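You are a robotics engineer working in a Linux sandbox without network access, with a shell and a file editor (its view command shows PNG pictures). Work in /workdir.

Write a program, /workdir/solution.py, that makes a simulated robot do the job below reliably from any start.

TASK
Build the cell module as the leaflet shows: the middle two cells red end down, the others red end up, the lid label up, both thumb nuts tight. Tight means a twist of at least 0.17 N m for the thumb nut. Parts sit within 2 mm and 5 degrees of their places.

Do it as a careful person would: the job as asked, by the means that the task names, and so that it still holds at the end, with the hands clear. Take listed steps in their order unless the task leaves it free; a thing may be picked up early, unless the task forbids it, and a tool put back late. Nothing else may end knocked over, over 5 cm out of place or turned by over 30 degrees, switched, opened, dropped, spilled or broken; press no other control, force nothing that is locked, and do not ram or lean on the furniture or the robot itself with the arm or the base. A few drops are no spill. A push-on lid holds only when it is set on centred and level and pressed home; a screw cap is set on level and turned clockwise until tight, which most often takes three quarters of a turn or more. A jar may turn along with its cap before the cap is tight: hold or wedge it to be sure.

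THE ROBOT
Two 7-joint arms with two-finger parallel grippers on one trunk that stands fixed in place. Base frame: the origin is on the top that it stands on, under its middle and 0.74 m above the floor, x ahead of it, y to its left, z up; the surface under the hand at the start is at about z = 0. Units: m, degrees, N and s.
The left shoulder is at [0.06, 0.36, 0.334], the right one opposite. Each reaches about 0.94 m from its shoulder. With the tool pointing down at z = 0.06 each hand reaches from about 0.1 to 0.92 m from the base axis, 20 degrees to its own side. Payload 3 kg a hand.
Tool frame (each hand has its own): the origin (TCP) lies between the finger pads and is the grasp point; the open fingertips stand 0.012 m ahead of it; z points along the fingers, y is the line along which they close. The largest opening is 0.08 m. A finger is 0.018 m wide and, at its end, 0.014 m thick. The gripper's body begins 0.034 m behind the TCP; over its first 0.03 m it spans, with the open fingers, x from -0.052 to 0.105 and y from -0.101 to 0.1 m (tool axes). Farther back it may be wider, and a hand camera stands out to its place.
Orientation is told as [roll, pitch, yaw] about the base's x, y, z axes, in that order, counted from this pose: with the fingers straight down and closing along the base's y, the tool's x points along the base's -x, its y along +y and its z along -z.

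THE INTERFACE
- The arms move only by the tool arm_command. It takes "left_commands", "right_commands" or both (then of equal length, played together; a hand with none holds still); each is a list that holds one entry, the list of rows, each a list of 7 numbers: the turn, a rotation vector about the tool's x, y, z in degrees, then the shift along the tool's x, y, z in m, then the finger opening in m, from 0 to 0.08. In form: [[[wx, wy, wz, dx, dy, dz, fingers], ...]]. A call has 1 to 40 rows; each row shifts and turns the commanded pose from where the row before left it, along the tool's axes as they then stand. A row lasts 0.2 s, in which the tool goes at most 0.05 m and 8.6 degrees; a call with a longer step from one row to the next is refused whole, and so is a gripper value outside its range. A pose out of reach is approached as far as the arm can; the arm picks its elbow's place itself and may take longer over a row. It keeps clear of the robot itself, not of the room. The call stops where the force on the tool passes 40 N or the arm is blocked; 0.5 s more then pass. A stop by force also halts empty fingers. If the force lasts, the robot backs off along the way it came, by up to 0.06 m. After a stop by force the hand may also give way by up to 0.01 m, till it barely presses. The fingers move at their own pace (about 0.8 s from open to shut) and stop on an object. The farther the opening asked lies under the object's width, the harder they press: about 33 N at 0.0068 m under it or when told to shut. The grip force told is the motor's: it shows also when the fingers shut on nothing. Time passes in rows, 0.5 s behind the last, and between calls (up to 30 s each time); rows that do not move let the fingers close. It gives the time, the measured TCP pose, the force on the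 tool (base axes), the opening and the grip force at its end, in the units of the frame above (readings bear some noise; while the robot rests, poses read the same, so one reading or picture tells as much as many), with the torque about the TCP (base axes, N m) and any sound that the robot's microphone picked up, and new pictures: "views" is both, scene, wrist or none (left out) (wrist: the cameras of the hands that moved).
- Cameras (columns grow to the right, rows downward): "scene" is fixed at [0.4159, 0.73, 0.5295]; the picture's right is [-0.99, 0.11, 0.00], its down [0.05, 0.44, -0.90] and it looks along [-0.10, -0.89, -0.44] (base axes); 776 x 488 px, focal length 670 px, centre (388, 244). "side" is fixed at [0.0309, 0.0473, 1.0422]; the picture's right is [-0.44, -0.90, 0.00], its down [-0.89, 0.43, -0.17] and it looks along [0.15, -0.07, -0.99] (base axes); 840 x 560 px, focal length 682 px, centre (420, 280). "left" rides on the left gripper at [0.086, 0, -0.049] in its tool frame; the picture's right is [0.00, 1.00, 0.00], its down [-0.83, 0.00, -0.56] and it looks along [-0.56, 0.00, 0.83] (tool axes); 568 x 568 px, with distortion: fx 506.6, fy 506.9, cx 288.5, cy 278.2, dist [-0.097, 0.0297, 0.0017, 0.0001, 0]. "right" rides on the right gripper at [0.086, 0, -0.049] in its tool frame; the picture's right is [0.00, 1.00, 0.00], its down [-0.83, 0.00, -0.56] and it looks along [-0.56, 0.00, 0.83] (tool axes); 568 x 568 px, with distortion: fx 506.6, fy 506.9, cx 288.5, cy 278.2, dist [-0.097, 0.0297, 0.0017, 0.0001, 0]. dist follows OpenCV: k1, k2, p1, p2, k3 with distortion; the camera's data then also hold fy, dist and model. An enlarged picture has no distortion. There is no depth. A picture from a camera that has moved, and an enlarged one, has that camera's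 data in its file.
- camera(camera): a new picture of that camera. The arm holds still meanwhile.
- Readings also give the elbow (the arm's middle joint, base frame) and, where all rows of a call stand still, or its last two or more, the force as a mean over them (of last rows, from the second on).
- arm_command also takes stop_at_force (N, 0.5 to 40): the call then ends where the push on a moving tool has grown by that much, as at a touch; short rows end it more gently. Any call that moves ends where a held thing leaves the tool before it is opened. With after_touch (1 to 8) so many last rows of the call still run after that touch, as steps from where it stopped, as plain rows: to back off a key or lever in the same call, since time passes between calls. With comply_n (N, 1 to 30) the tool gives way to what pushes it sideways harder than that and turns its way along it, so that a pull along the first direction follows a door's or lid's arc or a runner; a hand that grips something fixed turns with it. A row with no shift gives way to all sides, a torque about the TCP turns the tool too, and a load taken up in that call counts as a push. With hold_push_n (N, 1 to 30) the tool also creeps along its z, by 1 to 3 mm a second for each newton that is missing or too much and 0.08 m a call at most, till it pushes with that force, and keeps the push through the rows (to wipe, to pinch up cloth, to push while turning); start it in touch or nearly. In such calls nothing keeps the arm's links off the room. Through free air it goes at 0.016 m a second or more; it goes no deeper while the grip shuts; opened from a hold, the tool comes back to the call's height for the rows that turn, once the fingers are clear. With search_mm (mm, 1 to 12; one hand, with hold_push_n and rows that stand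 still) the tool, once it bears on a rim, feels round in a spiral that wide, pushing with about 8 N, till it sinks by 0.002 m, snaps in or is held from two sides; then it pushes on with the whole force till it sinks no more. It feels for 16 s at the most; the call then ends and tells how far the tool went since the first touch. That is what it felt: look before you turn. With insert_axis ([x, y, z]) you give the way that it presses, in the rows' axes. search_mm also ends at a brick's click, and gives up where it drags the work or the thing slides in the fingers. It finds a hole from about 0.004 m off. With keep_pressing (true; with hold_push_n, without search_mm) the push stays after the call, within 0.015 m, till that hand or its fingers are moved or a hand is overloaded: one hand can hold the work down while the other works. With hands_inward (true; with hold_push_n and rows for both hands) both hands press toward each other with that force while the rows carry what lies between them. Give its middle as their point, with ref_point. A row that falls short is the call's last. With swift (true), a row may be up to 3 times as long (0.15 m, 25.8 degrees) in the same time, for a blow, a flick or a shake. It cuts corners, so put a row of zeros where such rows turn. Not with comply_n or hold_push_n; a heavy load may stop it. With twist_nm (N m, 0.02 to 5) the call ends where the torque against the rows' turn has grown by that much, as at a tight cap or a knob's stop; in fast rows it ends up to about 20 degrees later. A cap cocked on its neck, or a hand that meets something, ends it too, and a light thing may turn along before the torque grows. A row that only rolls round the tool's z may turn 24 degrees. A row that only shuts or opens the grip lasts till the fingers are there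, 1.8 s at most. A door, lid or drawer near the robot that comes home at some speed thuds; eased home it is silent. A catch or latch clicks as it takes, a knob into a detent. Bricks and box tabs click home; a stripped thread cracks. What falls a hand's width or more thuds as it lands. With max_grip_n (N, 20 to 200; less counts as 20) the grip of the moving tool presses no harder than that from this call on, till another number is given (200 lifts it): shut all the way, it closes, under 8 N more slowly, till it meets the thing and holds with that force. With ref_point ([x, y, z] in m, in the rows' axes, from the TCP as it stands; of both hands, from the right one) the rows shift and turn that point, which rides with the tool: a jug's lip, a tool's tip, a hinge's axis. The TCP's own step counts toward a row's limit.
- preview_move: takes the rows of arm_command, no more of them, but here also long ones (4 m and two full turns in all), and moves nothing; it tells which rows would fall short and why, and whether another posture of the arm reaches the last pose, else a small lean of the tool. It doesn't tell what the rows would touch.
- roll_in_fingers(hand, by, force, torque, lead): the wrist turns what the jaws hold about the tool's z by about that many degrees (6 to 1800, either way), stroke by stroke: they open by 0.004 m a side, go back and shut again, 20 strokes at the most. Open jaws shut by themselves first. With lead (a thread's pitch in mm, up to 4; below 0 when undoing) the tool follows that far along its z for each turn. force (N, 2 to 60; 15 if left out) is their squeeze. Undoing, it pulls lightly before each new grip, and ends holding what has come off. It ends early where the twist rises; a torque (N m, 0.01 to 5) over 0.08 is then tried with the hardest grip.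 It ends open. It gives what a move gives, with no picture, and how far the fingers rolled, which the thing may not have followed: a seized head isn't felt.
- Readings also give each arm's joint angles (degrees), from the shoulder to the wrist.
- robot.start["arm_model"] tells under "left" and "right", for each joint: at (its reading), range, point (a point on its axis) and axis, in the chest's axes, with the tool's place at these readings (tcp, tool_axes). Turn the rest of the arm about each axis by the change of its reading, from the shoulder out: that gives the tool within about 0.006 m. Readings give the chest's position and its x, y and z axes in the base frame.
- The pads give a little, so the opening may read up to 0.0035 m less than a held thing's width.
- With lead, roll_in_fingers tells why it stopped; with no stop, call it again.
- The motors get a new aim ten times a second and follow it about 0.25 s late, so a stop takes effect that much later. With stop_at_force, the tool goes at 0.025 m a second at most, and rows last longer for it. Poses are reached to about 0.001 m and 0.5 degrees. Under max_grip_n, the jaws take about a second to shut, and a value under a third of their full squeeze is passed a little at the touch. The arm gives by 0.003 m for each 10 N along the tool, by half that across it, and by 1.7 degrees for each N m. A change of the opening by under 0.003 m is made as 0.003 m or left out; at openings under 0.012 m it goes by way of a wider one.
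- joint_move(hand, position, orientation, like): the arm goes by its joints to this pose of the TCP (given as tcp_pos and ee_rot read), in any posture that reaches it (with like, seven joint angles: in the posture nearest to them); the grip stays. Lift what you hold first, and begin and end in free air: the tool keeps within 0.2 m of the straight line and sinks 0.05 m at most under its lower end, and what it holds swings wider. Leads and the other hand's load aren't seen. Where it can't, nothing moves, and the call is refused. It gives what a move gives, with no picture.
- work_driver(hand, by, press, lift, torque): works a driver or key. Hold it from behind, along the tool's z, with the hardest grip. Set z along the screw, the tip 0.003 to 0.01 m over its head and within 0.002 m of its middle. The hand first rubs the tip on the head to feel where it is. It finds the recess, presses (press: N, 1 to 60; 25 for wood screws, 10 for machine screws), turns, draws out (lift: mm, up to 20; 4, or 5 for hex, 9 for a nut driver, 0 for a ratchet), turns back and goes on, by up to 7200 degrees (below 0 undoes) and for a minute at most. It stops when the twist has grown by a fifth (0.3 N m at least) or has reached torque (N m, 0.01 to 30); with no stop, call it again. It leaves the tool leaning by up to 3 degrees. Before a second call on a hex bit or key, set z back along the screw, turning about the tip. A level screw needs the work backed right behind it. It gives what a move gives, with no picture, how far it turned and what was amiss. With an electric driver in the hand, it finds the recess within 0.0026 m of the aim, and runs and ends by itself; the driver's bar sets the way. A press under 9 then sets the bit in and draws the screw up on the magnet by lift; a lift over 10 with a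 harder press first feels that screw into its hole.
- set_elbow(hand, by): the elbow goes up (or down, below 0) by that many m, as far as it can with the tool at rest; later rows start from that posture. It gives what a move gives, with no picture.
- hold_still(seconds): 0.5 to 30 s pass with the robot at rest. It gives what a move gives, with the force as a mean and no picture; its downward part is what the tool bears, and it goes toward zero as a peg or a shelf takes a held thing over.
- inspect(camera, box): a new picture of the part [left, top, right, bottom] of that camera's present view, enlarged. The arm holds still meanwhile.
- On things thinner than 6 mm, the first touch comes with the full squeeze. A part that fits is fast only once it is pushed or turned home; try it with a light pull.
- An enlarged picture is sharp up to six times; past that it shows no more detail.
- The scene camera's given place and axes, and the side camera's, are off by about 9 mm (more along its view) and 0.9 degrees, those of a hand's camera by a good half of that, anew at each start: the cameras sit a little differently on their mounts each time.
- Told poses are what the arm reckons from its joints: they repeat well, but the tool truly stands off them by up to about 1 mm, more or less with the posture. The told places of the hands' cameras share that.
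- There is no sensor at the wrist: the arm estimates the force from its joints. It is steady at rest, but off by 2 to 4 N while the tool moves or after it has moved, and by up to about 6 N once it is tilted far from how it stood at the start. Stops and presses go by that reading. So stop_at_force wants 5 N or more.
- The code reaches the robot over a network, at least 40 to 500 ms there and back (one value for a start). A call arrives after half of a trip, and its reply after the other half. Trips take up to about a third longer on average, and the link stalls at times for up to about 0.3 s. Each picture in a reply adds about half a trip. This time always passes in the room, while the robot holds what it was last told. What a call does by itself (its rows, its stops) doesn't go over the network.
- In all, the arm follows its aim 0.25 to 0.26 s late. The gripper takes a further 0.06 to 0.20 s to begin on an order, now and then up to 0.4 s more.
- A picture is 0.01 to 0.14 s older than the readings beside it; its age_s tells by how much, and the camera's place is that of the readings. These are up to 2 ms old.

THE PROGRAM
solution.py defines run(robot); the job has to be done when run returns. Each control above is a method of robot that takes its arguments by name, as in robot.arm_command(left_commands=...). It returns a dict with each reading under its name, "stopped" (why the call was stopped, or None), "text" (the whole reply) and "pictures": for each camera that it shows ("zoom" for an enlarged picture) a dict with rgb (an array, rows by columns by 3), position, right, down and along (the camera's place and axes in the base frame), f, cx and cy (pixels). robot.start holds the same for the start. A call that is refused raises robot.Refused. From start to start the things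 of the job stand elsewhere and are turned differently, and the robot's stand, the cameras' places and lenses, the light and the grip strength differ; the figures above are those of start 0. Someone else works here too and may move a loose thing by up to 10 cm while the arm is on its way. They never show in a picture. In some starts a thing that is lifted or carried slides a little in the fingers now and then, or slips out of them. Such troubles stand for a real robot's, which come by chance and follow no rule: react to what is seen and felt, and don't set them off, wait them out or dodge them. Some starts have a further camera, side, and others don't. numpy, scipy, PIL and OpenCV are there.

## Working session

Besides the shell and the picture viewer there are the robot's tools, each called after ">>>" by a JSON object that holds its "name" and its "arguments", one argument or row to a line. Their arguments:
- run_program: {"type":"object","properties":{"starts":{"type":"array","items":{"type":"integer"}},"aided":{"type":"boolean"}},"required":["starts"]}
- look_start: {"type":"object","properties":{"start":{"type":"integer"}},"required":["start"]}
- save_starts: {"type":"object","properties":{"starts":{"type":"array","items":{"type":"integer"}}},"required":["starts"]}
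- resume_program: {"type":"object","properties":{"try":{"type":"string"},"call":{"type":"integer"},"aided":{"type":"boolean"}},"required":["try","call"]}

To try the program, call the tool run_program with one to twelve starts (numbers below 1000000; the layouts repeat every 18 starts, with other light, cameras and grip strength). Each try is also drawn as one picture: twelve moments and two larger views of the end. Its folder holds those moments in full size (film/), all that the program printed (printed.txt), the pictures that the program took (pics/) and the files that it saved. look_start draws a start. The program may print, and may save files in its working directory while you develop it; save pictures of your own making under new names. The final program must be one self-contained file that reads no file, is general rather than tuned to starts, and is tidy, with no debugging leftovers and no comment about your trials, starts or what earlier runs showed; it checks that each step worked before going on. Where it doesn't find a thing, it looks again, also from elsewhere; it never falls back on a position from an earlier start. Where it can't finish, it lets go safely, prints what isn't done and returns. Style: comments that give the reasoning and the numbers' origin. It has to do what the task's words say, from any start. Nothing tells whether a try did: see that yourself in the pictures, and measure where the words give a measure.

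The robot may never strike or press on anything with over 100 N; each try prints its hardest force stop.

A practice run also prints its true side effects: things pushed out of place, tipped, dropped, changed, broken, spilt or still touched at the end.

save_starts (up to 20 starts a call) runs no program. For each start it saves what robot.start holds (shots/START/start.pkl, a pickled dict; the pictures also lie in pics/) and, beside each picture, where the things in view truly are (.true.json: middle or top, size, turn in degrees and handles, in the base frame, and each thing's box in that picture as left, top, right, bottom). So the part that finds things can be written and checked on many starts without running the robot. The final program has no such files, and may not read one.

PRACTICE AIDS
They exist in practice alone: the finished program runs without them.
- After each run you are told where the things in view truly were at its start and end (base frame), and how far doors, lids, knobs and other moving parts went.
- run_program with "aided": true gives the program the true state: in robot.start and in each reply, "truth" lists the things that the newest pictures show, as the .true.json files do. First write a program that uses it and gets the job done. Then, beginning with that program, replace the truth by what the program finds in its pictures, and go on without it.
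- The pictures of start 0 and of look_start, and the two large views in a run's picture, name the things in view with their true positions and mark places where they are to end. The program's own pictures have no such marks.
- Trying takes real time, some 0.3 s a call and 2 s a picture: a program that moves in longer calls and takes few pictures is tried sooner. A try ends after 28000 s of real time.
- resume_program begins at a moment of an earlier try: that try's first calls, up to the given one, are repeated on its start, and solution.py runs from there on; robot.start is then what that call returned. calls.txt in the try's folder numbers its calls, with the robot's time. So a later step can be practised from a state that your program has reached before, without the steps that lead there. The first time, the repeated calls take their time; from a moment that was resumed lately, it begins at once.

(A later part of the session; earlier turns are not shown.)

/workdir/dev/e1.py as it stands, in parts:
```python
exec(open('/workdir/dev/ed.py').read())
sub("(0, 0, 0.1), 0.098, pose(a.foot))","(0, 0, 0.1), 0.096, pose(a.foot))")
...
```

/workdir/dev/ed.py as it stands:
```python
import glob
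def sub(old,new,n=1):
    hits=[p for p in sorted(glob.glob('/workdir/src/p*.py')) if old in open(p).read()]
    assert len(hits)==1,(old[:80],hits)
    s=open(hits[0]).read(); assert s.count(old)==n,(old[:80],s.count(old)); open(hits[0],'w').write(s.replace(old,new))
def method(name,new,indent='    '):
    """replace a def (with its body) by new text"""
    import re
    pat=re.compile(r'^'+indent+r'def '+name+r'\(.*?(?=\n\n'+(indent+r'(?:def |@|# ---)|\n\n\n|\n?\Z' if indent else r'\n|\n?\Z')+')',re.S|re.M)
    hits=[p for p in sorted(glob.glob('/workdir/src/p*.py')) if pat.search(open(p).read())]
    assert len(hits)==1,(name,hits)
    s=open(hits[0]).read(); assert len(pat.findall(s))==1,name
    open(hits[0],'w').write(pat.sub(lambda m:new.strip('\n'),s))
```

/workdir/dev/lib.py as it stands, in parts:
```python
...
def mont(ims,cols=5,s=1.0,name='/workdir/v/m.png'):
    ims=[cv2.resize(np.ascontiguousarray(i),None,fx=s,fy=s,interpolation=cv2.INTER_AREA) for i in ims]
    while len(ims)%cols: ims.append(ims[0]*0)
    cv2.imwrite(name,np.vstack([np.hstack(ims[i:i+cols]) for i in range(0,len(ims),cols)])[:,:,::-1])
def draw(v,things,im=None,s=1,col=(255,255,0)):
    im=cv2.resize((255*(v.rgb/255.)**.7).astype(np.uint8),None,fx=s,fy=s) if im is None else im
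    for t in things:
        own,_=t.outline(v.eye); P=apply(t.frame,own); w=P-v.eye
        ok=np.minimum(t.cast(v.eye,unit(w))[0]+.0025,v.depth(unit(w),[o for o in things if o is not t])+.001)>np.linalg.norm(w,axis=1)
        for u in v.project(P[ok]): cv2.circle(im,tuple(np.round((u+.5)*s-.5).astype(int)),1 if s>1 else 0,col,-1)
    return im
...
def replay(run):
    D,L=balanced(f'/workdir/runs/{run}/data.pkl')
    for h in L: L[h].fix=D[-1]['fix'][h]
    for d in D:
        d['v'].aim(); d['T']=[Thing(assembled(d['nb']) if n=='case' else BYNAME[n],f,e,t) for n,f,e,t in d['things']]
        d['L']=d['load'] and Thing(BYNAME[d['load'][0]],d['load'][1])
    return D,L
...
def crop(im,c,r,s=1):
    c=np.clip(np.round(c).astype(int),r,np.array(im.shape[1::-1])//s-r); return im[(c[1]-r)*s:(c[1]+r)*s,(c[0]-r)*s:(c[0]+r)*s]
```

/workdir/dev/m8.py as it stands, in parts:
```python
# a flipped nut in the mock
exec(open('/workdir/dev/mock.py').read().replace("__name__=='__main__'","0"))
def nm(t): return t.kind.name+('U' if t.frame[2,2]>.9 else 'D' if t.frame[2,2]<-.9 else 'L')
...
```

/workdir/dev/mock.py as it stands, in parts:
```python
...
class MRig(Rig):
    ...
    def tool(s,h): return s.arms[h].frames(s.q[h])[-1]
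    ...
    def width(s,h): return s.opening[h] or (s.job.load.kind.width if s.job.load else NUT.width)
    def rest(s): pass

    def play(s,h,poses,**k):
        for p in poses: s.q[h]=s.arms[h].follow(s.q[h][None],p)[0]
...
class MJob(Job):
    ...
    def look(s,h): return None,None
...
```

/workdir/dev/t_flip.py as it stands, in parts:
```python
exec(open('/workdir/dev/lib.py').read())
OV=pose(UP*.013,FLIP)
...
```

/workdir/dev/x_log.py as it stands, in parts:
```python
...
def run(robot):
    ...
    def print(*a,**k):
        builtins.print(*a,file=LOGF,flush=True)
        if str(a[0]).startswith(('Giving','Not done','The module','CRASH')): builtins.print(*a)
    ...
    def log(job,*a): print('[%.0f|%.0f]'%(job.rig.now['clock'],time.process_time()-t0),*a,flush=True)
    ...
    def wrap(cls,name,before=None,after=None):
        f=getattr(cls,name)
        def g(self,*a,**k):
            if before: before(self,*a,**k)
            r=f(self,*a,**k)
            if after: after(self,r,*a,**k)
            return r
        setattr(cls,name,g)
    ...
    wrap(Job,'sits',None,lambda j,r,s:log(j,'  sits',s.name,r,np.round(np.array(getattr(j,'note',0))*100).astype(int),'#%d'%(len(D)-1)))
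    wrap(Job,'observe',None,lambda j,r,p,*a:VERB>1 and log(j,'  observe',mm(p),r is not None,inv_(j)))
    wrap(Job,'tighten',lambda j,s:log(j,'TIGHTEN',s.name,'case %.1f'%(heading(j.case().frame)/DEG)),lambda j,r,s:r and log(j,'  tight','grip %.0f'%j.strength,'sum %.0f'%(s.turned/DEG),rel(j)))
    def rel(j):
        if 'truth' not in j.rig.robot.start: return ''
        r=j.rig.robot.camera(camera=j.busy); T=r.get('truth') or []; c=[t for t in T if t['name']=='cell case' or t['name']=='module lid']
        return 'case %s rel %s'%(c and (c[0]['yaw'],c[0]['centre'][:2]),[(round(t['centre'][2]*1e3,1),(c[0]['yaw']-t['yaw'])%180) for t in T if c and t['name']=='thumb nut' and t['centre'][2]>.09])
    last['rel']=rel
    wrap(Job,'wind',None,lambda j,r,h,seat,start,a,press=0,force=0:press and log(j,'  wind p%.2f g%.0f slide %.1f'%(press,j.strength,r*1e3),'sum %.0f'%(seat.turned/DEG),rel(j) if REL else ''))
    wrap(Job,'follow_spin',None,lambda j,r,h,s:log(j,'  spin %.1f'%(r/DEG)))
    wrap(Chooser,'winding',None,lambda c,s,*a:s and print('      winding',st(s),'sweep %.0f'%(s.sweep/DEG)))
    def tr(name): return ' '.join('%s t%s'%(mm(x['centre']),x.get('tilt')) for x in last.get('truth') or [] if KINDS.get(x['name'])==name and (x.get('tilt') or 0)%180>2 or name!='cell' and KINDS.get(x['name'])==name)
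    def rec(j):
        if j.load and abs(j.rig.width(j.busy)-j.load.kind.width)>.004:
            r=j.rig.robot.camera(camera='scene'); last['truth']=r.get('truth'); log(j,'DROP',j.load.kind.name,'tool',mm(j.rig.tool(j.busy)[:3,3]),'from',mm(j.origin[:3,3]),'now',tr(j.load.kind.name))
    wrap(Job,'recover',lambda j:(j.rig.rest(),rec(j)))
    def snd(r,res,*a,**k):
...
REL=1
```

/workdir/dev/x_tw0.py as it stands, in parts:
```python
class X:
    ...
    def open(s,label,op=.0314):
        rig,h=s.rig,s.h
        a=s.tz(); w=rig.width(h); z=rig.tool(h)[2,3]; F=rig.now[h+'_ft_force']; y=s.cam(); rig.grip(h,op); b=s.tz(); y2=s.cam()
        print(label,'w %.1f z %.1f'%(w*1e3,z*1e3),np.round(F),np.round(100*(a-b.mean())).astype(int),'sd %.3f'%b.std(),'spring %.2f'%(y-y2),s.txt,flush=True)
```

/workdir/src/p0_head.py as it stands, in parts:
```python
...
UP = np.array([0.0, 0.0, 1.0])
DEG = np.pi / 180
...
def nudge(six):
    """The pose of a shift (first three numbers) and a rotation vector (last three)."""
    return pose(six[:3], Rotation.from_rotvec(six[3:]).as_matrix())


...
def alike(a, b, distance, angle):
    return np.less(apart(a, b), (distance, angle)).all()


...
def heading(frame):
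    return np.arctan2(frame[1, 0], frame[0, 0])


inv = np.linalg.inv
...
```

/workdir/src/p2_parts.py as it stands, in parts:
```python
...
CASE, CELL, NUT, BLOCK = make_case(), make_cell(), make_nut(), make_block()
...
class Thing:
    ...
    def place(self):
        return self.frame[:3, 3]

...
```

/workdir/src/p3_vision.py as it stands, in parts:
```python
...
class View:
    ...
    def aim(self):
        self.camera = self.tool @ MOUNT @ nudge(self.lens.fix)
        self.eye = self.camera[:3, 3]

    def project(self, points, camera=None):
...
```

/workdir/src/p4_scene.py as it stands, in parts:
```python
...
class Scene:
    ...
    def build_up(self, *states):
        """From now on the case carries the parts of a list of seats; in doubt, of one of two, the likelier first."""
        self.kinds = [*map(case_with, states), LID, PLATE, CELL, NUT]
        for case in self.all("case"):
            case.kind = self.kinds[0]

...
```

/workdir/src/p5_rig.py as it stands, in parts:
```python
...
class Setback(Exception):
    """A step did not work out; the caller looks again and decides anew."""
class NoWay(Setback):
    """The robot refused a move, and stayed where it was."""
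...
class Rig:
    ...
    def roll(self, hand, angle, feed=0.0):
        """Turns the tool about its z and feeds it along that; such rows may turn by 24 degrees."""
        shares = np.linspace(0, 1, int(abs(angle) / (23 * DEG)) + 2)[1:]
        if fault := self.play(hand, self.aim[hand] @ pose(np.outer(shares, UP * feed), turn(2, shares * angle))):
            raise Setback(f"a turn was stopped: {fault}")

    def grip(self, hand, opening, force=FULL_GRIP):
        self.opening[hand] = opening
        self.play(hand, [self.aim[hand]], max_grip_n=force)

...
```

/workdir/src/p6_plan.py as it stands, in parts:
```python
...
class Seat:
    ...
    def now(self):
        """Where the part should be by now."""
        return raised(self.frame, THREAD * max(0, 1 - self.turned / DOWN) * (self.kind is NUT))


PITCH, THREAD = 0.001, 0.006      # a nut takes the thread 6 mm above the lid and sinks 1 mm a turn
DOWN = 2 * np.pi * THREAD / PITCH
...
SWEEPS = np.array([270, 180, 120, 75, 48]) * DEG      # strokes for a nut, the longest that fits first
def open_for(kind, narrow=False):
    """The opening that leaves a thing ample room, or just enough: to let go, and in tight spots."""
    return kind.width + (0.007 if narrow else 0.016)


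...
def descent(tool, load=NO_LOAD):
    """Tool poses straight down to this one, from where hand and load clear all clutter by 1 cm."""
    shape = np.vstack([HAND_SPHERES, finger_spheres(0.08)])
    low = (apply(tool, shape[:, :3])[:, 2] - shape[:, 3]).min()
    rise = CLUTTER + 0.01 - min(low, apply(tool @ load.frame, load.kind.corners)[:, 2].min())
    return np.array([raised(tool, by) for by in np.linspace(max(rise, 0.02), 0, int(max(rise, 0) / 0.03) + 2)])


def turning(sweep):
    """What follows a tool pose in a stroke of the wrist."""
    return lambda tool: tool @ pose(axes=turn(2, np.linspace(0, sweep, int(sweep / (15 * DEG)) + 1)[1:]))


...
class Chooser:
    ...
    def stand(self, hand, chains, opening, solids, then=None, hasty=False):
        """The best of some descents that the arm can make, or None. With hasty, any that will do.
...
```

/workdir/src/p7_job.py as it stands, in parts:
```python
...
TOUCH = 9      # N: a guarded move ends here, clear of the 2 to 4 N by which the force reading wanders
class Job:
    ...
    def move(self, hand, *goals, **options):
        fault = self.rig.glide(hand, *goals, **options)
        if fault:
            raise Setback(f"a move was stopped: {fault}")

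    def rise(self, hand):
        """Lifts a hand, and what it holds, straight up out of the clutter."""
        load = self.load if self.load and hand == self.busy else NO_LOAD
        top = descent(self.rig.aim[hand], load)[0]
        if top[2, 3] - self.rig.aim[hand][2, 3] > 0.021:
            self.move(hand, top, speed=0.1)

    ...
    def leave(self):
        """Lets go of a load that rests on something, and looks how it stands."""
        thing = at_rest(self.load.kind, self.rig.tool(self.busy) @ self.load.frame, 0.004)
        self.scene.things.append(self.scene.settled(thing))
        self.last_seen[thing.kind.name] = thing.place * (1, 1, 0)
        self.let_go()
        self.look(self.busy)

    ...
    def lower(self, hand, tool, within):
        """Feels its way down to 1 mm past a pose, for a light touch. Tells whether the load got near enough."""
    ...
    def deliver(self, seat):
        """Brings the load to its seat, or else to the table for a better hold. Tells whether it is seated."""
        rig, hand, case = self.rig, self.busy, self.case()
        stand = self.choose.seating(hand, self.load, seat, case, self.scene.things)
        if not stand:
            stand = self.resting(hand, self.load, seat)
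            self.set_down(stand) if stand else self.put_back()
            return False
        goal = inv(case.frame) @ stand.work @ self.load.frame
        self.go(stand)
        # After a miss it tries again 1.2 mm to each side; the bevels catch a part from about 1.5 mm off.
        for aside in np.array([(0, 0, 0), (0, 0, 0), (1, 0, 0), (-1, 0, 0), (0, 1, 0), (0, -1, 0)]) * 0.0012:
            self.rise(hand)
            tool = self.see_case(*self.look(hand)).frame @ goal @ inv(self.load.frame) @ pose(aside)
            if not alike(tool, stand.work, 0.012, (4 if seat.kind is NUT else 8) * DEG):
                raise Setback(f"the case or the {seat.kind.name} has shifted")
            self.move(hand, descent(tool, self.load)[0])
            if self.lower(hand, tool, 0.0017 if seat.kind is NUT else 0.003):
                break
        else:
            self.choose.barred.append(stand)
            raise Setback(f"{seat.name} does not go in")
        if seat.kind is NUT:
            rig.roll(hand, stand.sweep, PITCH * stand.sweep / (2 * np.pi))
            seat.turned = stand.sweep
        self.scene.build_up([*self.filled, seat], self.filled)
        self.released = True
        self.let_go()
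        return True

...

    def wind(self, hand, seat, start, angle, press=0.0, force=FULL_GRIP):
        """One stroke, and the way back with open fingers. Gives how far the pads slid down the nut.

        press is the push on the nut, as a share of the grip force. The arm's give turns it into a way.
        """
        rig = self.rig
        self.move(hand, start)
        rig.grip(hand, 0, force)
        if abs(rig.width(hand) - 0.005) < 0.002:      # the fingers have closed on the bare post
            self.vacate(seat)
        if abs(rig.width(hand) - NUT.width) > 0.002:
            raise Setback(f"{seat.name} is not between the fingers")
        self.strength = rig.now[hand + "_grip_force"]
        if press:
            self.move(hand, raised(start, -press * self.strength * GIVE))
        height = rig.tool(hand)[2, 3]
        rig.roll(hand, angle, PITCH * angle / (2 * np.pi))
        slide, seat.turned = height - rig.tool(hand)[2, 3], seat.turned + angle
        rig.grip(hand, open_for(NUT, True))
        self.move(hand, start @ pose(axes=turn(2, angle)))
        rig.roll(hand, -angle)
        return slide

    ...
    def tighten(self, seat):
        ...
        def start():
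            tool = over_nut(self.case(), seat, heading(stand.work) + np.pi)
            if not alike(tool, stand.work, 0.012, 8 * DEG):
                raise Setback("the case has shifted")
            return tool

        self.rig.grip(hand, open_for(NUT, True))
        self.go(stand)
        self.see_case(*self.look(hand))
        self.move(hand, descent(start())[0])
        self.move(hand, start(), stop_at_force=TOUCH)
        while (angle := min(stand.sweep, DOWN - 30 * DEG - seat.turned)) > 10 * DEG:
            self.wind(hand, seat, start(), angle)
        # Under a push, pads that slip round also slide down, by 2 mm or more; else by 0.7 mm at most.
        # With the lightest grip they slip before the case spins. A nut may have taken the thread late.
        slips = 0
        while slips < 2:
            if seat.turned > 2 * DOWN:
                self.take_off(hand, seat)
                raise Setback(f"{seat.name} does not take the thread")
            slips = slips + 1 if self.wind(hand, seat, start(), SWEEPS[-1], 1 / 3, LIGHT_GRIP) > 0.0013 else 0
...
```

```bash
cd /workdir; cat > /tmp/e.py <<'EOF'
exec(open('/workdir/dev/ed.py').read())
method('play','''
    def rows(self, hand, poses):
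        """One row, of 0.2 s, for each pose; and where they end."""
        at, rows = self.aim[hand], []
        for goal in poses:
            # Rows are taken to 0.1 mm, so each one also makes up for the rounding of the one before.
            step = inv(at) @ goal
            twist, shift = Rotation.from_matrix(step[:3, :3]).as_rotvec(degrees=True).round(1), step[:3, 3].round(4)
            at = at @ nudge(np.r_[shift, twist * DEG])
            rows.append(np.r_[twist, shift, self.opening[hand]].tolist())
        return rows, at

    def reaches(self, hand, poses):
        """Whether the arm's own control would let the tool through some poses."""
        return "fall short" not in self.robot.preview_move(**{hand + "_commands": [self.rows(hand, poses)[0]]})["text"]

    def play(self, hand, poses, **options):
        """Takes the tool through some poses. Returns why it didn't get there, if it didn't."""
        rows, at = self.rows(hand, poses)
        for first in range(0, len(rows), 40):
            try:
                self.now = self.robot.arm_command(**{hand + "_commands": [rows[first:first + 40]]}, **options)
            except self.robot.Refused as refusal:
                self.aim[hand] = self.tool(hand)
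                raise NoWay(f"a move was refused: {refusal}") from None
            if self.now["stopped"]:
                break
        fault = self.now["stopped"] or (None if alike(self.tool(hand), at, 0.012, 4 * DEG) else "it fell short")
        self.aim[hand] = self.tool(hand) if fault or "commanded pose is now" in self.now["text"] else at
        return fault
''')
sub('''            self.move(hand, descent(tool, self.load)[0])
            if self.lower(''','''            self.move(hand, descent(tool, self.load)[0])
            sweep = seat.kind is NUT and self.longest_stroke(stand, tool)
            if self.lower(''')
sub('''        if seat.kind is NUT:
            rig.roll(hand, stand.sweep, PITCH * stand.sweep / (2 * np.pi))
            seat.turned = stand.sweep
        self.scene.build_up([*self.filled, seat], self.filled)
        self.released = True
        self.let_go()
        return True''','''        # From here on the part belongs to the case: whatever happens, the fingers open before they rise.
        self.load, self.released, seat.turned = None, True, sweep
        self.scene.build_up([*self.filled, seat], self.filled)
        if sweep:
            rig.roll(hand, sweep, PITCH * sweep / (2 * np.pi))
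        self.let_go(seat.kind)
        return True''')
sub('sweep = seat.kind is NUT and self.longest_stroke(stand, tool)','sweep = self.longest_stroke(stand, tool) if seat.kind is NUT else 0.0')
method('let_go','''
    def let_go(self, kind):
        self.load = None
        self.rig.grip(self.busy, open_for(kind, True))
        self.rise(self.busy)
''')
sub('''        self.let_go()
        self.look(self.busy)''','''        self.let_go(thing.kind)
        self.look(self.busy)''')
sub('''    def wind(self, hand, seat, start''','''    def longest_stroke(self, stand, tool):
        """How far the arm's own control lets the tool turn from a pose, up to a stand's sweep."""
        for sweep in SWEEPS[SWEEPS <= stand.sweep]:
            if self.rig.reaches(stand.hand, [tool, *turning(sweep + 8 * DEG)(tool)]):
                return sweep
        self.choose.barred.append(stand)
        raise Setback("the arm has no room to turn the nut")

    def wind(self, hand, seat, start''')
sub('''        height = rig.tool(hand)[2, 3]
        rig.roll(hand, angle, PITCH * angle / (2 * np.pi))
        slide, seat.turned = height - rig.tool(hand)[2, 3], seat.turned + angle
''','''        height, seat.turned = rig.tool(hand)[2, 3], seat.turned + angle
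        rig.roll(hand, angle, PITCH * angle / (2 * np.pi))
        slide = height - rig.tool(hand)[2, 3]
''')
sub('''        self.move(hand, descent(start())[0])
        self.move(hand, start(), stop_at_force=TOUCH)
        while (angle := min(stand.sweep, DOWN''','''        self.move(hand, descent(start())[0])
        sweep = self.longest_stroke(stand, start())
        self.move(hand, start(), stop_at_force=TOUCH)
        while (angle := min(sweep, DOWN''')
EOF
python3 /tmp/e.py
python3 - <<'EOF'
s=open('/workdir/dev/x_log.py').read()
s=s.replace("""    wrap(Job,'wind',None,lambda j,r,h,seat,start,a,press=0,force=0:press and log(j,'  wind p%.2f g%.0f slide %.1f'%(press,j.strength,r*1e3),'sum %.0f'%(seat.turned/DEG),rel(j) if REL else ''))""",
"""    TZ=[]
    wrap(Job,'wind',lambda *a:TZ.clear(),lambda j,r,h,seat,start,a,press=0,force=0:log(j,'  wind p%.2f g%.0f slide %.1f'%(press,j.strength,r*1e3),'sum %.0f'%(seat.turned/DEG),rel(j) if REL and press else '','tz',' '.join('%.3f'%t for t in TZ)))
    wrap(Rig,'play',None,lambda r,res,h,*a,**k:TZ.append(r.now[h+'_torque'][2]))
    wrap(Job,'longest_stroke',None,lambda j,r,s,t:r<s.sweep and log(j,'  stroke %.0f of %.0f'%(r/DEG,s.sweep/DEG)))""")
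open('/workdir/dev/x_log.py','w').write(s)
s=open('/workdir/dev/mock.py').read()
s=s.replace("    def rest(s): pass\n","    def rest(s): pass\n    def reaches(s,h,p): return True\n")
open('/workdir/dev/mock.py','w').write(s)
EOF
for s in 36 37 39 40 41 42 43 44 48 51 53; do echo "== $s"; grep -v -E "   (load|case|held|lower True|sits .* True|wind|spin|tight)|PICK|TIGHTEN|winding|survey|path|end |The module" runs/028_start$s/log.txt | cut -c1-170 | uniq -c | sed 's/^ *1 //; s/^ *//'; done
```

```text
== 36
[118|52] DRAG case (160.0,-50.0) 8 -> 68
["stopped in row 5 (right hand): the force on the tool changed by as much as was asked; the commanded pose now
[371|73]   lower False dz 18.7 [0.6, -0.1, 0.2]
["stopped in row 5 (right hand): the force on the tool changed by as much as was asked; the commanded pose now
[380|74]   lower False dz 16.1 [0.3, -1.1, -0.5]
[440|83] DRAG plate (260.0,-130.0) 172 -> -158
["stopped in row 3 (left hand): the force on the tool changed by as much as was asked; the commanded pose now 
3       ["stopped in row 2 (left hand): the force on the tool changed by as much as was asked; the commanded pose now 
== 37
cell 2: no free way was found; trying again
["stopped in row 5 (left hand): the force on the tool changed by as much as was asked; the commanded pose now 
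[377|86]   lower False dz 18.3 [-0.9, -3.1, -1.4]
["stopped in row 5 (left hand): the force on the tool changed by as much as was asked; the commanded pose now 
[386|86]   lower False dz 18.1 [1.2, -0.1, 0.6]
["stopped in row 5 (left hand): the force on the tool changed by as much as was asked; the commanded pose now 
[396|87]   lower False dz 16.5 [0.5, -1.6, -0.6]
["stopped in row 5 (left hand): the force on the tool changed by as much as was asked; the commanded pose now 
[405|87]   lower False dz 18.3 [1.1, -0.2, -2.4]
["stopped in row 5 (left hand): the force on the tool changed by as much as was asked; the commanded pose now 
[414|87]   lower False dz 18.0 [-0.3, -3.2, -1.3]
["stopped in row 5 (left hand): the force on the tool changed by as much as was asked; the commanded pose now 
[424|87]   lower False dz 17.8 [0.5, -1.6, -0.6]
cell 5: cell 5 does not go in; trying again
["stopped in row 3 (left hand): the force on the tool changed by as much as was asked; the commanded pose now 
[437|88]   lower False dz 38.6 [1.5, -0.5, -2.4]
["stopped in row 3 (left hand): the force on the tool changed by as much as was asked; the commanded pose now 
[446|88]   lower False dz 37.5 [1.2, -0.5, -1.6]
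["stopped in row 3 (left hand): the force on the tool changed by as much as was asked; the commanded pose now 
[453|89]   lower False dz 37.3 [1.5, -1.1, 1.1]
["stopped in row 3 (left hand): the force on the tool changed by as much as was asked; the commanded pose now 
[461|89]   lower False dz 39.3 [0.3, -0.1, 0.4]
["stopped in row 3 (left hand): the force on the tool changed by as much as was asked; the commanded pose now 
[469|89]   lower False dz 37.5 [0.7, -0.7, -3.2]
["stopped in row 3 (left hand): the force on the tool changed by as much as was asked; the commanded pose now 
[477|90]   lower False dz 38.4 [0.0, -1.0, 0.3]
cell 5: cell 5 does not go in; trying again
[481|90] SET_DOWN (307.7,419.0,56.7) left yaw 30 lean 60 q[18, 5, 2, -143, -8, 88, 40] #43
["stopped in row 6 (left hand): the force on the tool changed by as much as was asked; the commanded pose now 
["stopped in row 3 (left hand): the force on the tool changed by as much as was asked; the commanded pose now 
2       ["stopped in row 2 (left hand): the force on the tool changed by as much as was asked; the commanded pose now 
["stopped in row 2 (right hand): the force on the tool changed by as much as was asked; the commanded pose now
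== 39
["stopped in row 3 (left hand): the force on the tool changed by as much as was asked; the commanded pose now 
['stopped in row 7 (right hand): the held thing left the tool; the commanded pose is now the measured one']
nut 1: a move was stopped: stopped in row 7 (right hand): the held thing left the tool; the commanded pose is now the measured one; trying again
[442|62] DROP nut tool (279.0,93.5,139.2) from (279.4,93.1,-0.0) now (279.0,93.0,7.0) t0 (429.0,12.0,7.0) t0
2       ["stopped in row 2 (left hand): the force on the tool changed by as much as was asked; the commanded pose now 
== 40
["stopped in row 3 (left hand): the force on the tool changed by as much as was asked; the commanded pose now 
the lid: the lid is not in the fingers; trying again
[455|71] DROP lid tool (346.6,-134.5,12.9) from (346.4,-134.1,-0.4) now (272.0,-166.0,6.0) t0
3       ["stopped in row 2 (left hand): the force on the tool changed by as much as was asked; the commanded pose now 
== 41
['stopped in row 4 (right hand): the held thing left the tool; the commanded pose is now the measured one']
cell 4: a move was stopped: stopped in row 4 (right hand): the held thing left the tool; the commanded pose is now the measured one; trying again
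[279|47] DROP cell tool (341.1,165.5,141.8) from (341.7,165.5,41.0) now 
['stopped in row 4 (right hand): the held thing left the tool; the commanded pose is now the measured one']
cell 4: a move was stopped: stopped in row 4 (right hand): the held thing left the tool; the commanded pose is now the measured one; trying again
[296|48] DROP cell tool (117.7,142.7,128.0) from (117.7,143.0,35.0) now 
["stopped in row 3 (left hand): the force on the tool changed by as much as was asked; the commanded pose now 
["stopped in row 2 (left hand): the force on the tool changed by as much as was asked; the commanded pose now 
nut 1: the nut is not in the fingers; trying again
[558|73] DROP nut tool (313.9,-61.5,13.3) from (313.7,-61.8,0.0) now (290.0,12.0,7.0) t0 (403.0,21.0,7.0) t0
["stopped in row 2 (right hand): the force on the tool changed by as much as was asked; the commanded pose now
[753|86] DRAG case (260.0,-80.0) -20 -> -20
nut 2: the case is not where it was; trying again
["stopped in row 2 (right hand): the force on the tool changed by as much as was asked; the commanded pose now
== 42
[395|74] PUSH plate (117.9,-200.7,-0.1) left yaw -123 lean 0 CANDLE q[-75, 26, -4, -113, 3, 139, 88] (-75.3,49.3)
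["stopped in row 3 (left hand): the force on the tool changed by as much as was asked; the commanded pose now 
["stopped in row 2 (left hand): the force on the tool changed by as much as was asked; the commanded pose now 
[706|97] DRAG nutU (450.0,300.0) -0 -> -0
["stopped in row 2 (left hand): the force on the tool changed by as much as was asked; the commanded pose now 
== 43
[374|74] DRAG plate (280.0,-230.0) 157 -> 157
["stopped in row 3 (left hand): the force on the tool changed by as much as was asked; the commanded pose now 
[435|82] DRAG lid (320.0,-370.0) 106 -> 106
2       ["stopped in row 2 (left hand): the force on the tool changed by as much as was asked; the commanded pose now 
[718|96] DRAG nutU (340.0,-110.0) 0 -> 0
["stopped in row 2 (left hand): the force on the tool changed by as much as was asked; the commanded pose now 
== 44
["stopped in row 5 (right hand): the force on the tool changed by as much as was asked; the commanded pose now
[330|48]   lower False dz 16.5 [3.2, 0.3, -0.4]
["stopped in row 5 (right hand): the force on the tool changed by as much as was asked; the commanded pose now
[341|49]   lower False dz 18.6 [-0.3, 0.5, 0.7]
["stopped in row 5 (right hand): the force on the tool changed by as much as was asked; the commanded pose now
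[351|50]   lower False dz 16.3 [0.6, -0.3, -1.9]
["stopped in row 5 (right hand): the force on the tool changed by as much as was asked; the commanded pose now
[362|51]   lower False dz 18.5 [1.4, -0.1, 0.5]
["stopped in row 5 (right hand): the force on the tool changed by as much as was asked; the commanded pose now
[372|52]   lower False dz 18.0 [2.0, -0.2, 0.8]
["stopped in row 5 (right hand): the force on the tool changed by as much as was asked; the commanded pose now
[382|52]   lower False dz 18.4 [0.0, 0.7, 0.0]
cell 3: cell 3 does not go in; trying again
[610|69] PUSH plate (126.8,-212.3,-0.5) left yaw -122 lean -10 q[-64, 27, -13, -116, -3, 149, 94] (-76.1,48.1)
[649|74] DRAG plate (310.0,-300.0) 148 -> 148
['stopped in row 6 (left hand): the held thing left the tool; the commanded pose is now the measured one']
the plate: a move was stopped: stopped in row 6 (left hand): the held thing left the tool; the commanded pose is now the measured one; trying again
[712|75] DROP plate tool (309.8,-300.3,118.3) from (310.0,-300.5,-0.3) now (309.0,-301.0,4.0) t0
["stopped in row 3 (left hand): the force on the tool changed by as much as was asked; the commanded pose now 
3       ["stopped in row 2 (left hand): the force on the tool changed by as much as was asked; the commanded pose now 
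== 48
[126|45] DRAG case (120.0,120.0) 11 -> 11
[376|126] DRAG case (220.0,-30.0) 11 -> 11
["stopped in row 4 (left hand): the force on the tool changed by as much as was asked; the commanded pose now 
[470|133]   lower False dz 44.5 [0.4, 0.0, 2.2]
["stopped in row 4 (left hand): the force on the tool changed by as much as was asked; the commanded pose now 
[477|134]   lower False dz 45.5 [-0.4, -2.5, 1.0]
["stopped in row 5 (left hand): the force on the tool changed by as much as was asked; the commanded pose now 
[486|134]   lower False dz 16.1 [1.3, -0.6, 1.5]
["stopped in row 3 (left hand): the force on the tool changed by as much as was asked; the commanded pose now 
[493|135]   lower False dz 47.9 [0.7, -0.7, 1.2]
["stopped in row 5 (left hand): the force on the tool changed by as much as was asked; the commanded pose now 
[501|135]   lower False dz 16.9 [0.8, -0.8, 1.0]
["stopped in row 3 (left hand): the force on the tool changed by as much as was asked; the commanded pose now 
[508|135]   lower False dz 46.9 [-0.1, -1.7, 1.0]
cell 6: cell 6 does not go in; trying again
["stopped in row 3 (left hand): the force on the tool changed by as much as was asked; the commanded pose now 
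["stopped in row 2 (left hand): the force on the tool changed by as much as was asked; the commanded pose now 
nut 1: the nut is not in the fingers; trying again
[615|141] DROP nut tool (394.0,23.9,13.2) from (394.0,23.8,-0.0) now (268.0,66.0,7.0) t0 (312.0,59.0,7.0) t0
[620|142] DRAG nutU (370.0,150.0) -0 -> -0
2       ["stopped in row 2 (right hand): the force on the tool changed by as much as was asked; the commanded pose now
== 51
[352|76] DRAG cellL (340.0,380.0) 104 -> 104
['stopped in row 4 (left hand): the held thing left the tool; the commanded pose is now the measured one']
cell 6: a move was stopped: stopped in row 4 (left hand): the held thing left the tool; the commanded pose is now the measured one; trying again
[407|77] DROP cell tool (332.8,402.6,86.1) from (339.6,378.9,10.5) now (339.0,377.0,11.0) t90
[415|78] DRAG cellL (360.0,350.0) -73 -> -73
["stopped in row 4 (left hand): the force on the tool changed by as much as was asked; the commanded pose now 
[480|80]   lower False dz 9.7 [3.0, 1.4, 0.0]
["stopped in row 4 (left hand): the force on the tool changed by as much as was asked; the commanded pose now 
[489|81]   lower False dz 10.2 [2.3, 2.0, 0.9]
["stopped in row 4 (left hand): the force on the tool changed by as much as was asked; the commanded pose now 
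[499|82]   lower False dz 8.8 [2.3, 1.5, 0.7]
["stopped in row 4 (left hand): the force on the tool changed by as much as was asked; the commanded pose now 
[508|82]   lower False dz 10.9 [1.2, 1.2, -0.4]
["stopped in row 4 (left hand): the force on the tool changed by as much as was asked; the commanded pose now 
[517|83]   lower False dz 10.2 [1.5, 1.3, 0.2]
["stopped in row 4 (left hand): the force on the tool changed by as much as was asked; the commanded pose now 
[526|83]   lower False dz 10.7 [1.5, 2.3, 1.1]
cell 6: cell 6 does not go in; trying again
[530|84] SET_DOWN (363.5,353.6,57.8) left yaw 45 lean 70 q[17, 14, 0, -135, -26, 82, 31] #47
["stopped in row 2 (right hand): the force on the tool changed by as much as was asked; the commanded pose now
[664|92]   lower False dz 16.4 [-0.9, -1.3, -0.3]
the lid: the case or the lid has shifted; trying again
2       ["stopped in row 2 (right hand): the force on the tool changed by as much as was asked; the commanded pose now
nut 2: the nut is not in the fingers; trying again
[922|104] DROP nut tool (348.3,-102.4,13.3) from (347.8,-102.3,-0.0) now (128.0,148.0,100.0) t0 (393.0,-24.0,7.0) t0
["stopped in row 2 (right hand): the force on the tool changed by as much as was asked; the commanded pose now
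== 53
[353|57] DRAG plate (190.0,-550.0) 111 -> 111
["stopped in row 3 (right hand): the force on the tool changed by as much as was asked; the commanded pose now
2       ["stopped in row 2 (right hand): the force on the tool changed by as much as was asked; the commanded pose now
[625|74] DRAG nutU (320.0,-470.0) 0 -> 0
["stopped in row 2 (right hand): the force on the tool changed by as much as was asked; the commanded pose now
```

```bash
cd /workdir; f(){ awk -v a=$2 -v b=$3 -F'[][|]' '/^\[/{t=$2} t>=a && t<=b' runs/028_start$1/log.txt | grep -v "stopped in row" | cut -c1-150; }; echo == 36; f 36 340 392; echo == 37; f 37 335 445; echo == 44; f 44 295 405
```

```text
== 36
[360|72]   held w 0.0205 36.1
[365|73]   load (-0.0,0.0,27.6) tilt -0.0 sup 0.58  err(-0.2,-0.4,0.4) tilt 0 #33
[365|73]   case (162.5,-48.8) 66.8  err(0.5,2.2,0.1) tilt 0 dyaw -0.2
[371|73]   lower False dz 18.7 [0.6, -0.1, 0.2]
[374|74]   load (-0.0,0.0,27.6) tilt -0.0 sup 0.60  err(-0.5,-0.4,0.0) tilt 0 #34
[374|74]   case (162.5,-49.1) 66.7  err(0.5,1.9,0.1) tilt 0 dyaw -0.3
[380|74]   lower False dz 16.1 [0.3, -1.1, -0.5]
[382|75]   load (0.2,-0.0,27.6) tilt 0.3 sup 0.62  err(0.3,-0.7,0.1) tilt 1 #35
[382|76]   case (162.6,-49.1) 66.8  err(0.6,1.9,0.1) tilt 0 dyaw -0.2
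[389|76]   lower True dz -0.8 [-0.1, -3.0, 0.5]
== 37
[336|83]   lower True dz -1.1 [0.5, -0.9, 0.1]
[342|84]   case (233.4,19.0) 59.7  err(0.4,-1.0,0.2) tilt 0 dyaw -0.3
[342|84]   sits cell 4 True [53 12 12  7  2  1] #29
[342|86] PICK cellU (179.8,400.4,34.9) left yaw 15 lean 60 q[18, -15, -1, -165, 1, 90, 46] hold (-24.2,0.0,14.0) #30
[365|86]   held w 0.0203 21.4
[371|86]   load (-24.2,-0.2,13.8) tilt -60.0 sup 0.90  err(-0.0,0.2,-0.1) tilt 0 #31
[371|86]   case (236.7,19.0) 63.6  err(3.7,-1.0,0.2) tilt 0 dyaw 3.6
[377|86]   lower False dz 18.3 [-0.9, -3.1, -1.4]
[380|86]   load (-24.2,-0.2,13.8) tilt -60.0 sup 0.88  err(0.2,0.1,-0.2) tilt 1 #32
[380|86]   case (237.3,19.1) 64.7  err(4.3,-0.9,0.2) tilt 0 dyaw 4.7
[386|86]   lower False dz 18.1 [1.2, -0.1, 0.6]
[390|86]   load (-24.2,-0.2,13.8) tilt -60.0 sup 0.80  err(-0.1,-0.6,-0.7) tilt 1 #33
[390|87]   case (237.3,19.0) 64.7  err(4.3,-1.0,0.2) tilt 0 dyaw 4.7
[396|87]   lower False dz 16.5 [0.5, -1.6, -0.6]
[399|87]   load (-23.6,-0.3,13.1) tilt -60.0 sup 0.99  err(-0.0,-0.8,-0.6) tilt 2 #34
[399|87]   case (236.3,19.3) 63.8  err(3.3,-0.7,0.2) tilt 0 dyaw 3.8
[405|87]   lower False dz 18.3 [1.1, -0.2, -2.4]
[408|87]   load (-22.9,-0.3,12.3) tilt -60.0 sup 0.99  err(0.6,-0.9,-0.1) tilt 3 #35
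[408|87]   case (237.7,19.2) 65.0  err(4.7,-0.8,0.2) tilt 0 dyaw 5.0
[414|87]   lower False dz 18.0 [-0.3, -3.2, -1.3]
[418|87]   load (-21.1,-0.3,11.5) tilt -60.0 sup 1.00  err(1.0,-0.9,0.8) tilt 3 #36
[418|87]   case (232.7,19.9) 59.8  err(-0.3,-0.1,0.2) tilt 0 dyaw -0.2
[424|87]   lower False dz 17.8 [0.5, -1.6, -0.6]
cell 5: cell 5 does not go in; trying again
[432|88]   load (-21.2,-0.3,11.0) tilt -60.0 sup 0.88  err(1.5,2.6,-0.1) tilt 6 #37
[432|88]   case (233.3,19.3) 59.7  err(0.3,-0.7,0.2) tilt 0 dyaw -0.3
[437|88]   lower False dz 38.6 [1.5, -0.5, -2.4]
[440|88]   load (-21.6,-0.2,10.8) tilt -60.0 sup 0.96  err(2.6,3.7,-1.8) tilt 7 #38
[440|88]   case (233.2,19.0) 59.7  err(0.2,-1.0,0.2) tilt 0 dyaw -0.3
== 44
[308|47]   held w 0.0205 38.4
[323|48]   load (-0.1,0.1,27.7) tilt -0.0 sup 0.60  err(-0.3,-0.2,-0.1) tilt 0 #25
[323|48]   case (266.7,-9.2) -0.2  err(-2.3,0.8,0.0) tilt 0 dyaw -0.2
[330|48]   lower False dz 16.5 [3.2, 0.3, -0.4]
[334|49]   load (-0.1,0.2,27.8) tilt 0.0 sup 0.68  err(-0.6,0.2,0.2) tilt 0 #26
[334|49]   case (265.9,-9.2) -0.5  err(-3.1,0.8,0.1) tilt 0 dyaw -0.5
[341|49]   lower False dz 18.6 [-0.3, 0.5, 0.7]
[344|50]   load (-0.2,0.4,27.8) tilt -0.3 sup 0.78  err(-0.0,-0.0,-0.2) tilt 0 #27
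[344|50]   case (266.1,-9.2) -0.5  err(-2.9,0.8,0.2) tilt 0 dyaw -0.5
[351|50]   lower False dz 16.3 [0.6, -0.3, -1.9]
[355|51]   load (-0.1,0.4,27.8) tilt -0.1 sup 0.74  err(0.3,0.3,-0.1) tilt 0 #28
[355|51]   case (265.4,-9.3) -0.8  err(-2.6,0.7,0.2) tilt 0 dyaw 0.2
[362|51]   lower False dz 18.5 [1.4, -0.1, 0.5]
[365|52]   load (-0.3,0.5,27.7) tilt -0.5 sup 0.69  err(0.2,0.3,0.2) tilt 0 #29
[365|52]   case (265.4,-9.3) -0.8  err(-2.6,0.7,0.2) tilt 0 dyaw 0.2
[372|52]   lower False dz 18.0 [2.0, -0.2, 0.8]
[376|52]   load (-0.3,0.5,27.7) tilt -0.5 sup 0.72  err(-0.4,-0.2,0.5) tilt 0 #30
[376|52]   case (264.9,-9.2) -0.7  err(-3.1,0.8,0.3) tilt 0 dyaw 0.3
[382|52]   lower False dz 18.4 [0.0, 0.7, 0.0]
cell 3: cell 3 does not go in; trying again
[397|53]   load (-0.6,0.6,27.6) tilt -1.1 sup 0.77  err(-0.8,0.5,0.1) tilt 1 #31
[397|54]   case (267.1,-9.2) -0.7  err(-0.9,0.8,0.2) tilt 0 dyaw 0.3
[405|54]   lower True dz -1.0 [0.5, 1.4, -1.4]
```

```bash
cd /workdir; f(){ awk -v a=$2 -v b=$3 -F'[][|]' '/^\[/{t=$2} t>=a && t<=b' runs/028_start$1/log.txt | grep -v "stopped in row" | cut -c1-150; }; echo == 48; f 48 425 530; echo == 51; f 51 440 500;  f 51 528 560; f 51 635 690
```

```text
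== 48
[433|133] PICK cellU (118.4,260.4,35.0) left yaw -60 lean 60 q[-56, -16, -4, -166, -1, 90, 46] hold (-24.2,-0.0,21.0) #37
[460|133]   held w 0.0201 42.9
[466|133]   load (-27.4,0.2,22.9) tilt -60.0 sup 0.42  err(0.0,0.4,-3.6) tilt 0 #38
[466|133]   case (219.5,-27.3) 12.4  err(1.5,-3.3,0.3) tilt 0 dyaw -4.6
[470|133]   lower False dz 44.5 [0.4, 0.0, 2.2]
[473|134]   load (-26.5,0.4,22.2) tilt -60.0 sup 0.47  err(-0.5,0.8,-3.2) tilt 0 #39
[473|134]   case (219.5,-27.4) 12.3  err(1.5,-3.4,0.3) tilt 0 dyaw -4.7
[477|134]   lower False dz 45.5 [-0.4, -2.5, 1.0]
[480|134]   load (-25.3,0.5,21.3) tilt -60.0 sup 0.80  err(0.4,1.1,-2.0) tilt 0 #40
[480|134]   case (219.4,-27.6) 12.3  err(1.4,-3.6,0.3) tilt 0 dyaw -4.7
[486|134]   lower False dz 16.1 [1.3, -0.6, 1.5]
[488|134]   load (-25.3,0.5,21.3) tilt -60.0 sup 0.64  err(-0.2,0.5,-1.1) tilt 0 #41
[488|135]   case (219.6,-27.8) 12.0  err(1.6,-3.8,0.3) tilt 0 dyaw -5.0
[493|135]   lower False dz 47.9 [0.7, -0.7, 1.2]
[495|135]   load (-25.3,0.5,21.3) tilt -60.0 sup 0.80  err(-0.5,0.4,-1.5) tilt 0 #42
[495|135]   case (219.4,-27.4) 12.3  err(1.4,-3.4,0.3) tilt 0 dyaw -4.7
[501|135]   lower False dz 16.9 [0.8, -0.8, 1.0]
[504|135]   load (-25.3,0.5,21.3) tilt -60.0 sup 0.87  err(0.2,1.2,-1.1) tilt 1 #43
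[504|135]   case (219.4,-27.8) 12.1  err(1.4,-3.8,0.3) tilt 0 dyaw -4.9
[508|135]   lower False dz 46.9 [-0.1, -1.7, 1.0]
cell 6: cell 6 does not go in; trying again
[514|135]   load (-25.3,0.5,21.3) tilt -60.0 sup 0.79  err(0.5,0.8,-1.2) tilt 0 #44
[514|136]   case (218.3,-24.1) 17.2  err(0.3,-0.1,0.2) tilt 0 dyaw 0.2
[520|136]   lower True dz -1.1 [0.7, -1.2, 0.7]
[530|136]   case (218.0,-24.1) 17.0  err(-0.0,-0.1,-0.1) tilt 0 dyaw 0.0
[530|136]   sits cell 6 True [69 14 20 10  5  1] #45
[530|136] PICK plate (182.3,-182.9,-0.1) left yaw -93 lean 0 q[-78, 18, 1, -126, 0, 144, 61] hold (0.0,0.0,13.5) #46
== 51
[444|79] PICK cellL (357.8,348.9,10.4) left yaw -73 lean -20 q[69, -48, -70, -170, -79, 114, 184] hold (-20.7,-0.0,13.2) #39
[466|80]   held w 0.0205 26.9
[474|80]   load (-20.7,-0.0,13.2) tilt -70.0 sup 0.19  err(1.2,0.3,-0.7) tilt 2 #40
[474|80]   case (120.8,99.7) -97.6  err(-0.2,0.7,0.0) tilt 0 dyaw -0.6
[480|80]   lower False dz 9.7 [3.0, 1.4, 0.0]
[483|81]   load (-20.3,-0.0,12.9) tilt -70.0 sup 0.28  err(1.7,0.6,0.2) tilt 3 #41
[483|81]   case (120.8,99.7) -97.6  err(-0.2,0.7,0.0) tilt 0 dyaw 0.4
[489|81]   lower False dz 10.2 [2.3, 2.0, 0.9]
[492|81]   load (-20.3,-0.0,12.9) tilt -70.0 sup 0.23  err(1.5,0.1,0.1) tilt 3 #42
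[492|82]   case (120.8,99.7) -97.6  err(-0.2,0.7,0.0) tilt 0 dyaw 0.4
[499|82]   load (-20.3,-0.0,12.9) tilt -70.0 sup 0.22  err(2.0,0.1,-0.8) tilt 3 #43
[499|82]   lower False dz 8.8 [2.3, 1.5, 0.7]
[530|84] SET_DOWN (363.5,353.6,57.8) left yaw 45 lean 70 q[17, 14, 0, -135, -26, 82, 31] #47
[535|84]   load (-19.7,-0.1,12.6) tilt -70.0 sup 0.25  err(1.5,1.3,-0.3) tilt 3 #47
[543|84]   lower True dz 0.8 [1.3, 1.4, 8.0]
[548|85] PICK cellU (356.7,347.5,35.0) right yaw 60 lean 0 q[68, 50, -1, -64, 1, 114, 52] hold (0.0,0.0,28.0) #49
[650|90]   held w 0.0535 26.5
[659|91]   load (-15.2,-0.1,13.2) tilt -0.8 sup 0.53  err(0.5,0.9,-0.6) tilt 0 dyaw -0.3 #56
[659|92]   case (121.8,99.4) -98.5  err(0.8,0.4,-0.3) tilt 0 dyaw -0.5
[664|92]   lower False dz 16.4 [-0.9, -1.3, -0.3]
[666|92]   load (-16.1,-0.1,11.8) tilt -8.8 sup 0.40  err(0.2,0.2,-1.4) tilt 8 dyaw -0.4 #57
[666|93]   case (120.9,99.4) -97.4  err(-0.1,0.4,-0.2) tilt 0 dyaw -0.4
the lid: the case or the lid has shifted; trying again
[674|94]   load (-15.8,-0.2,10.0) tilt -10.9 sup 0.64  err(0.5,-0.2,0.8) tilt 0 dyaw 0.5 #58
[674|94]   case (120.7,99.4) -97.3  err(-0.3,0.4,-0.1) tilt 0 dyaw -0.3
[679|94]   lower True dz 2.1 [0.3, 0.1, 1.1]
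[687|94]   case (120.8,99.5) -97.4  err(-0.2,0.6,-0.3) tilt 0 dyaw -0.4
[687|94]   sits the lid True [34  9 14  9  7  6] #59
[687|95] PICK nutU (319.7,71.3,-0.0) right yaw 105 lean 0 q[63, 11, -4, -137, 1, 148, -2] hold (-0.0,0.0,13.4) #60
```

```bash
cd /workdir; cat > /tmp/v.py <<'EOF'
exec(open('/workdir/dev/lib.py').read())
ims=[]
for run,i in [('36',33),('37',31),('44',25),('48',38)]:
    D,L=replay('028_start'+run); d=D[i]; v=d['v']; c=[t for t in D[i+1]['T'] if t.kind.name=='case'][0]; c0=[t for t in d['T'] if t.kind.name=='case'][0]
    print(run,'before',c0.place[:2]*1e3,heading(c0.frame)/DEG,c0.error,'after',c.place[:2]*1e3,heading(c.frame)/DEG)
    im=draw(v,[c],s=2); ims.append(crop(im,v.project(c.place+UP*.04),170,2))
mont(ims,2)
EOF
rm -f v/m.png; python3 /tmp/v.py
```

```text
36 before [161.442 -50.571] 66.63009371117847 0.0033900791435477495 after [162.547 -48.761] 66.78705269460445
37 before [233.371  19.043] 59.718698912297825 0.003794508765209773 after [236.669  19.042] 63.56461680730735
44 before [268.766  -9.5  ] -0.05536811415195067 0.004024876300559468 after [266.708  -9.226] -0.22957372325098668
48 before [219.62  -29.481] 10.900000000000022 0.004 after [219.482 -27.327] 12.425355712942764
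```

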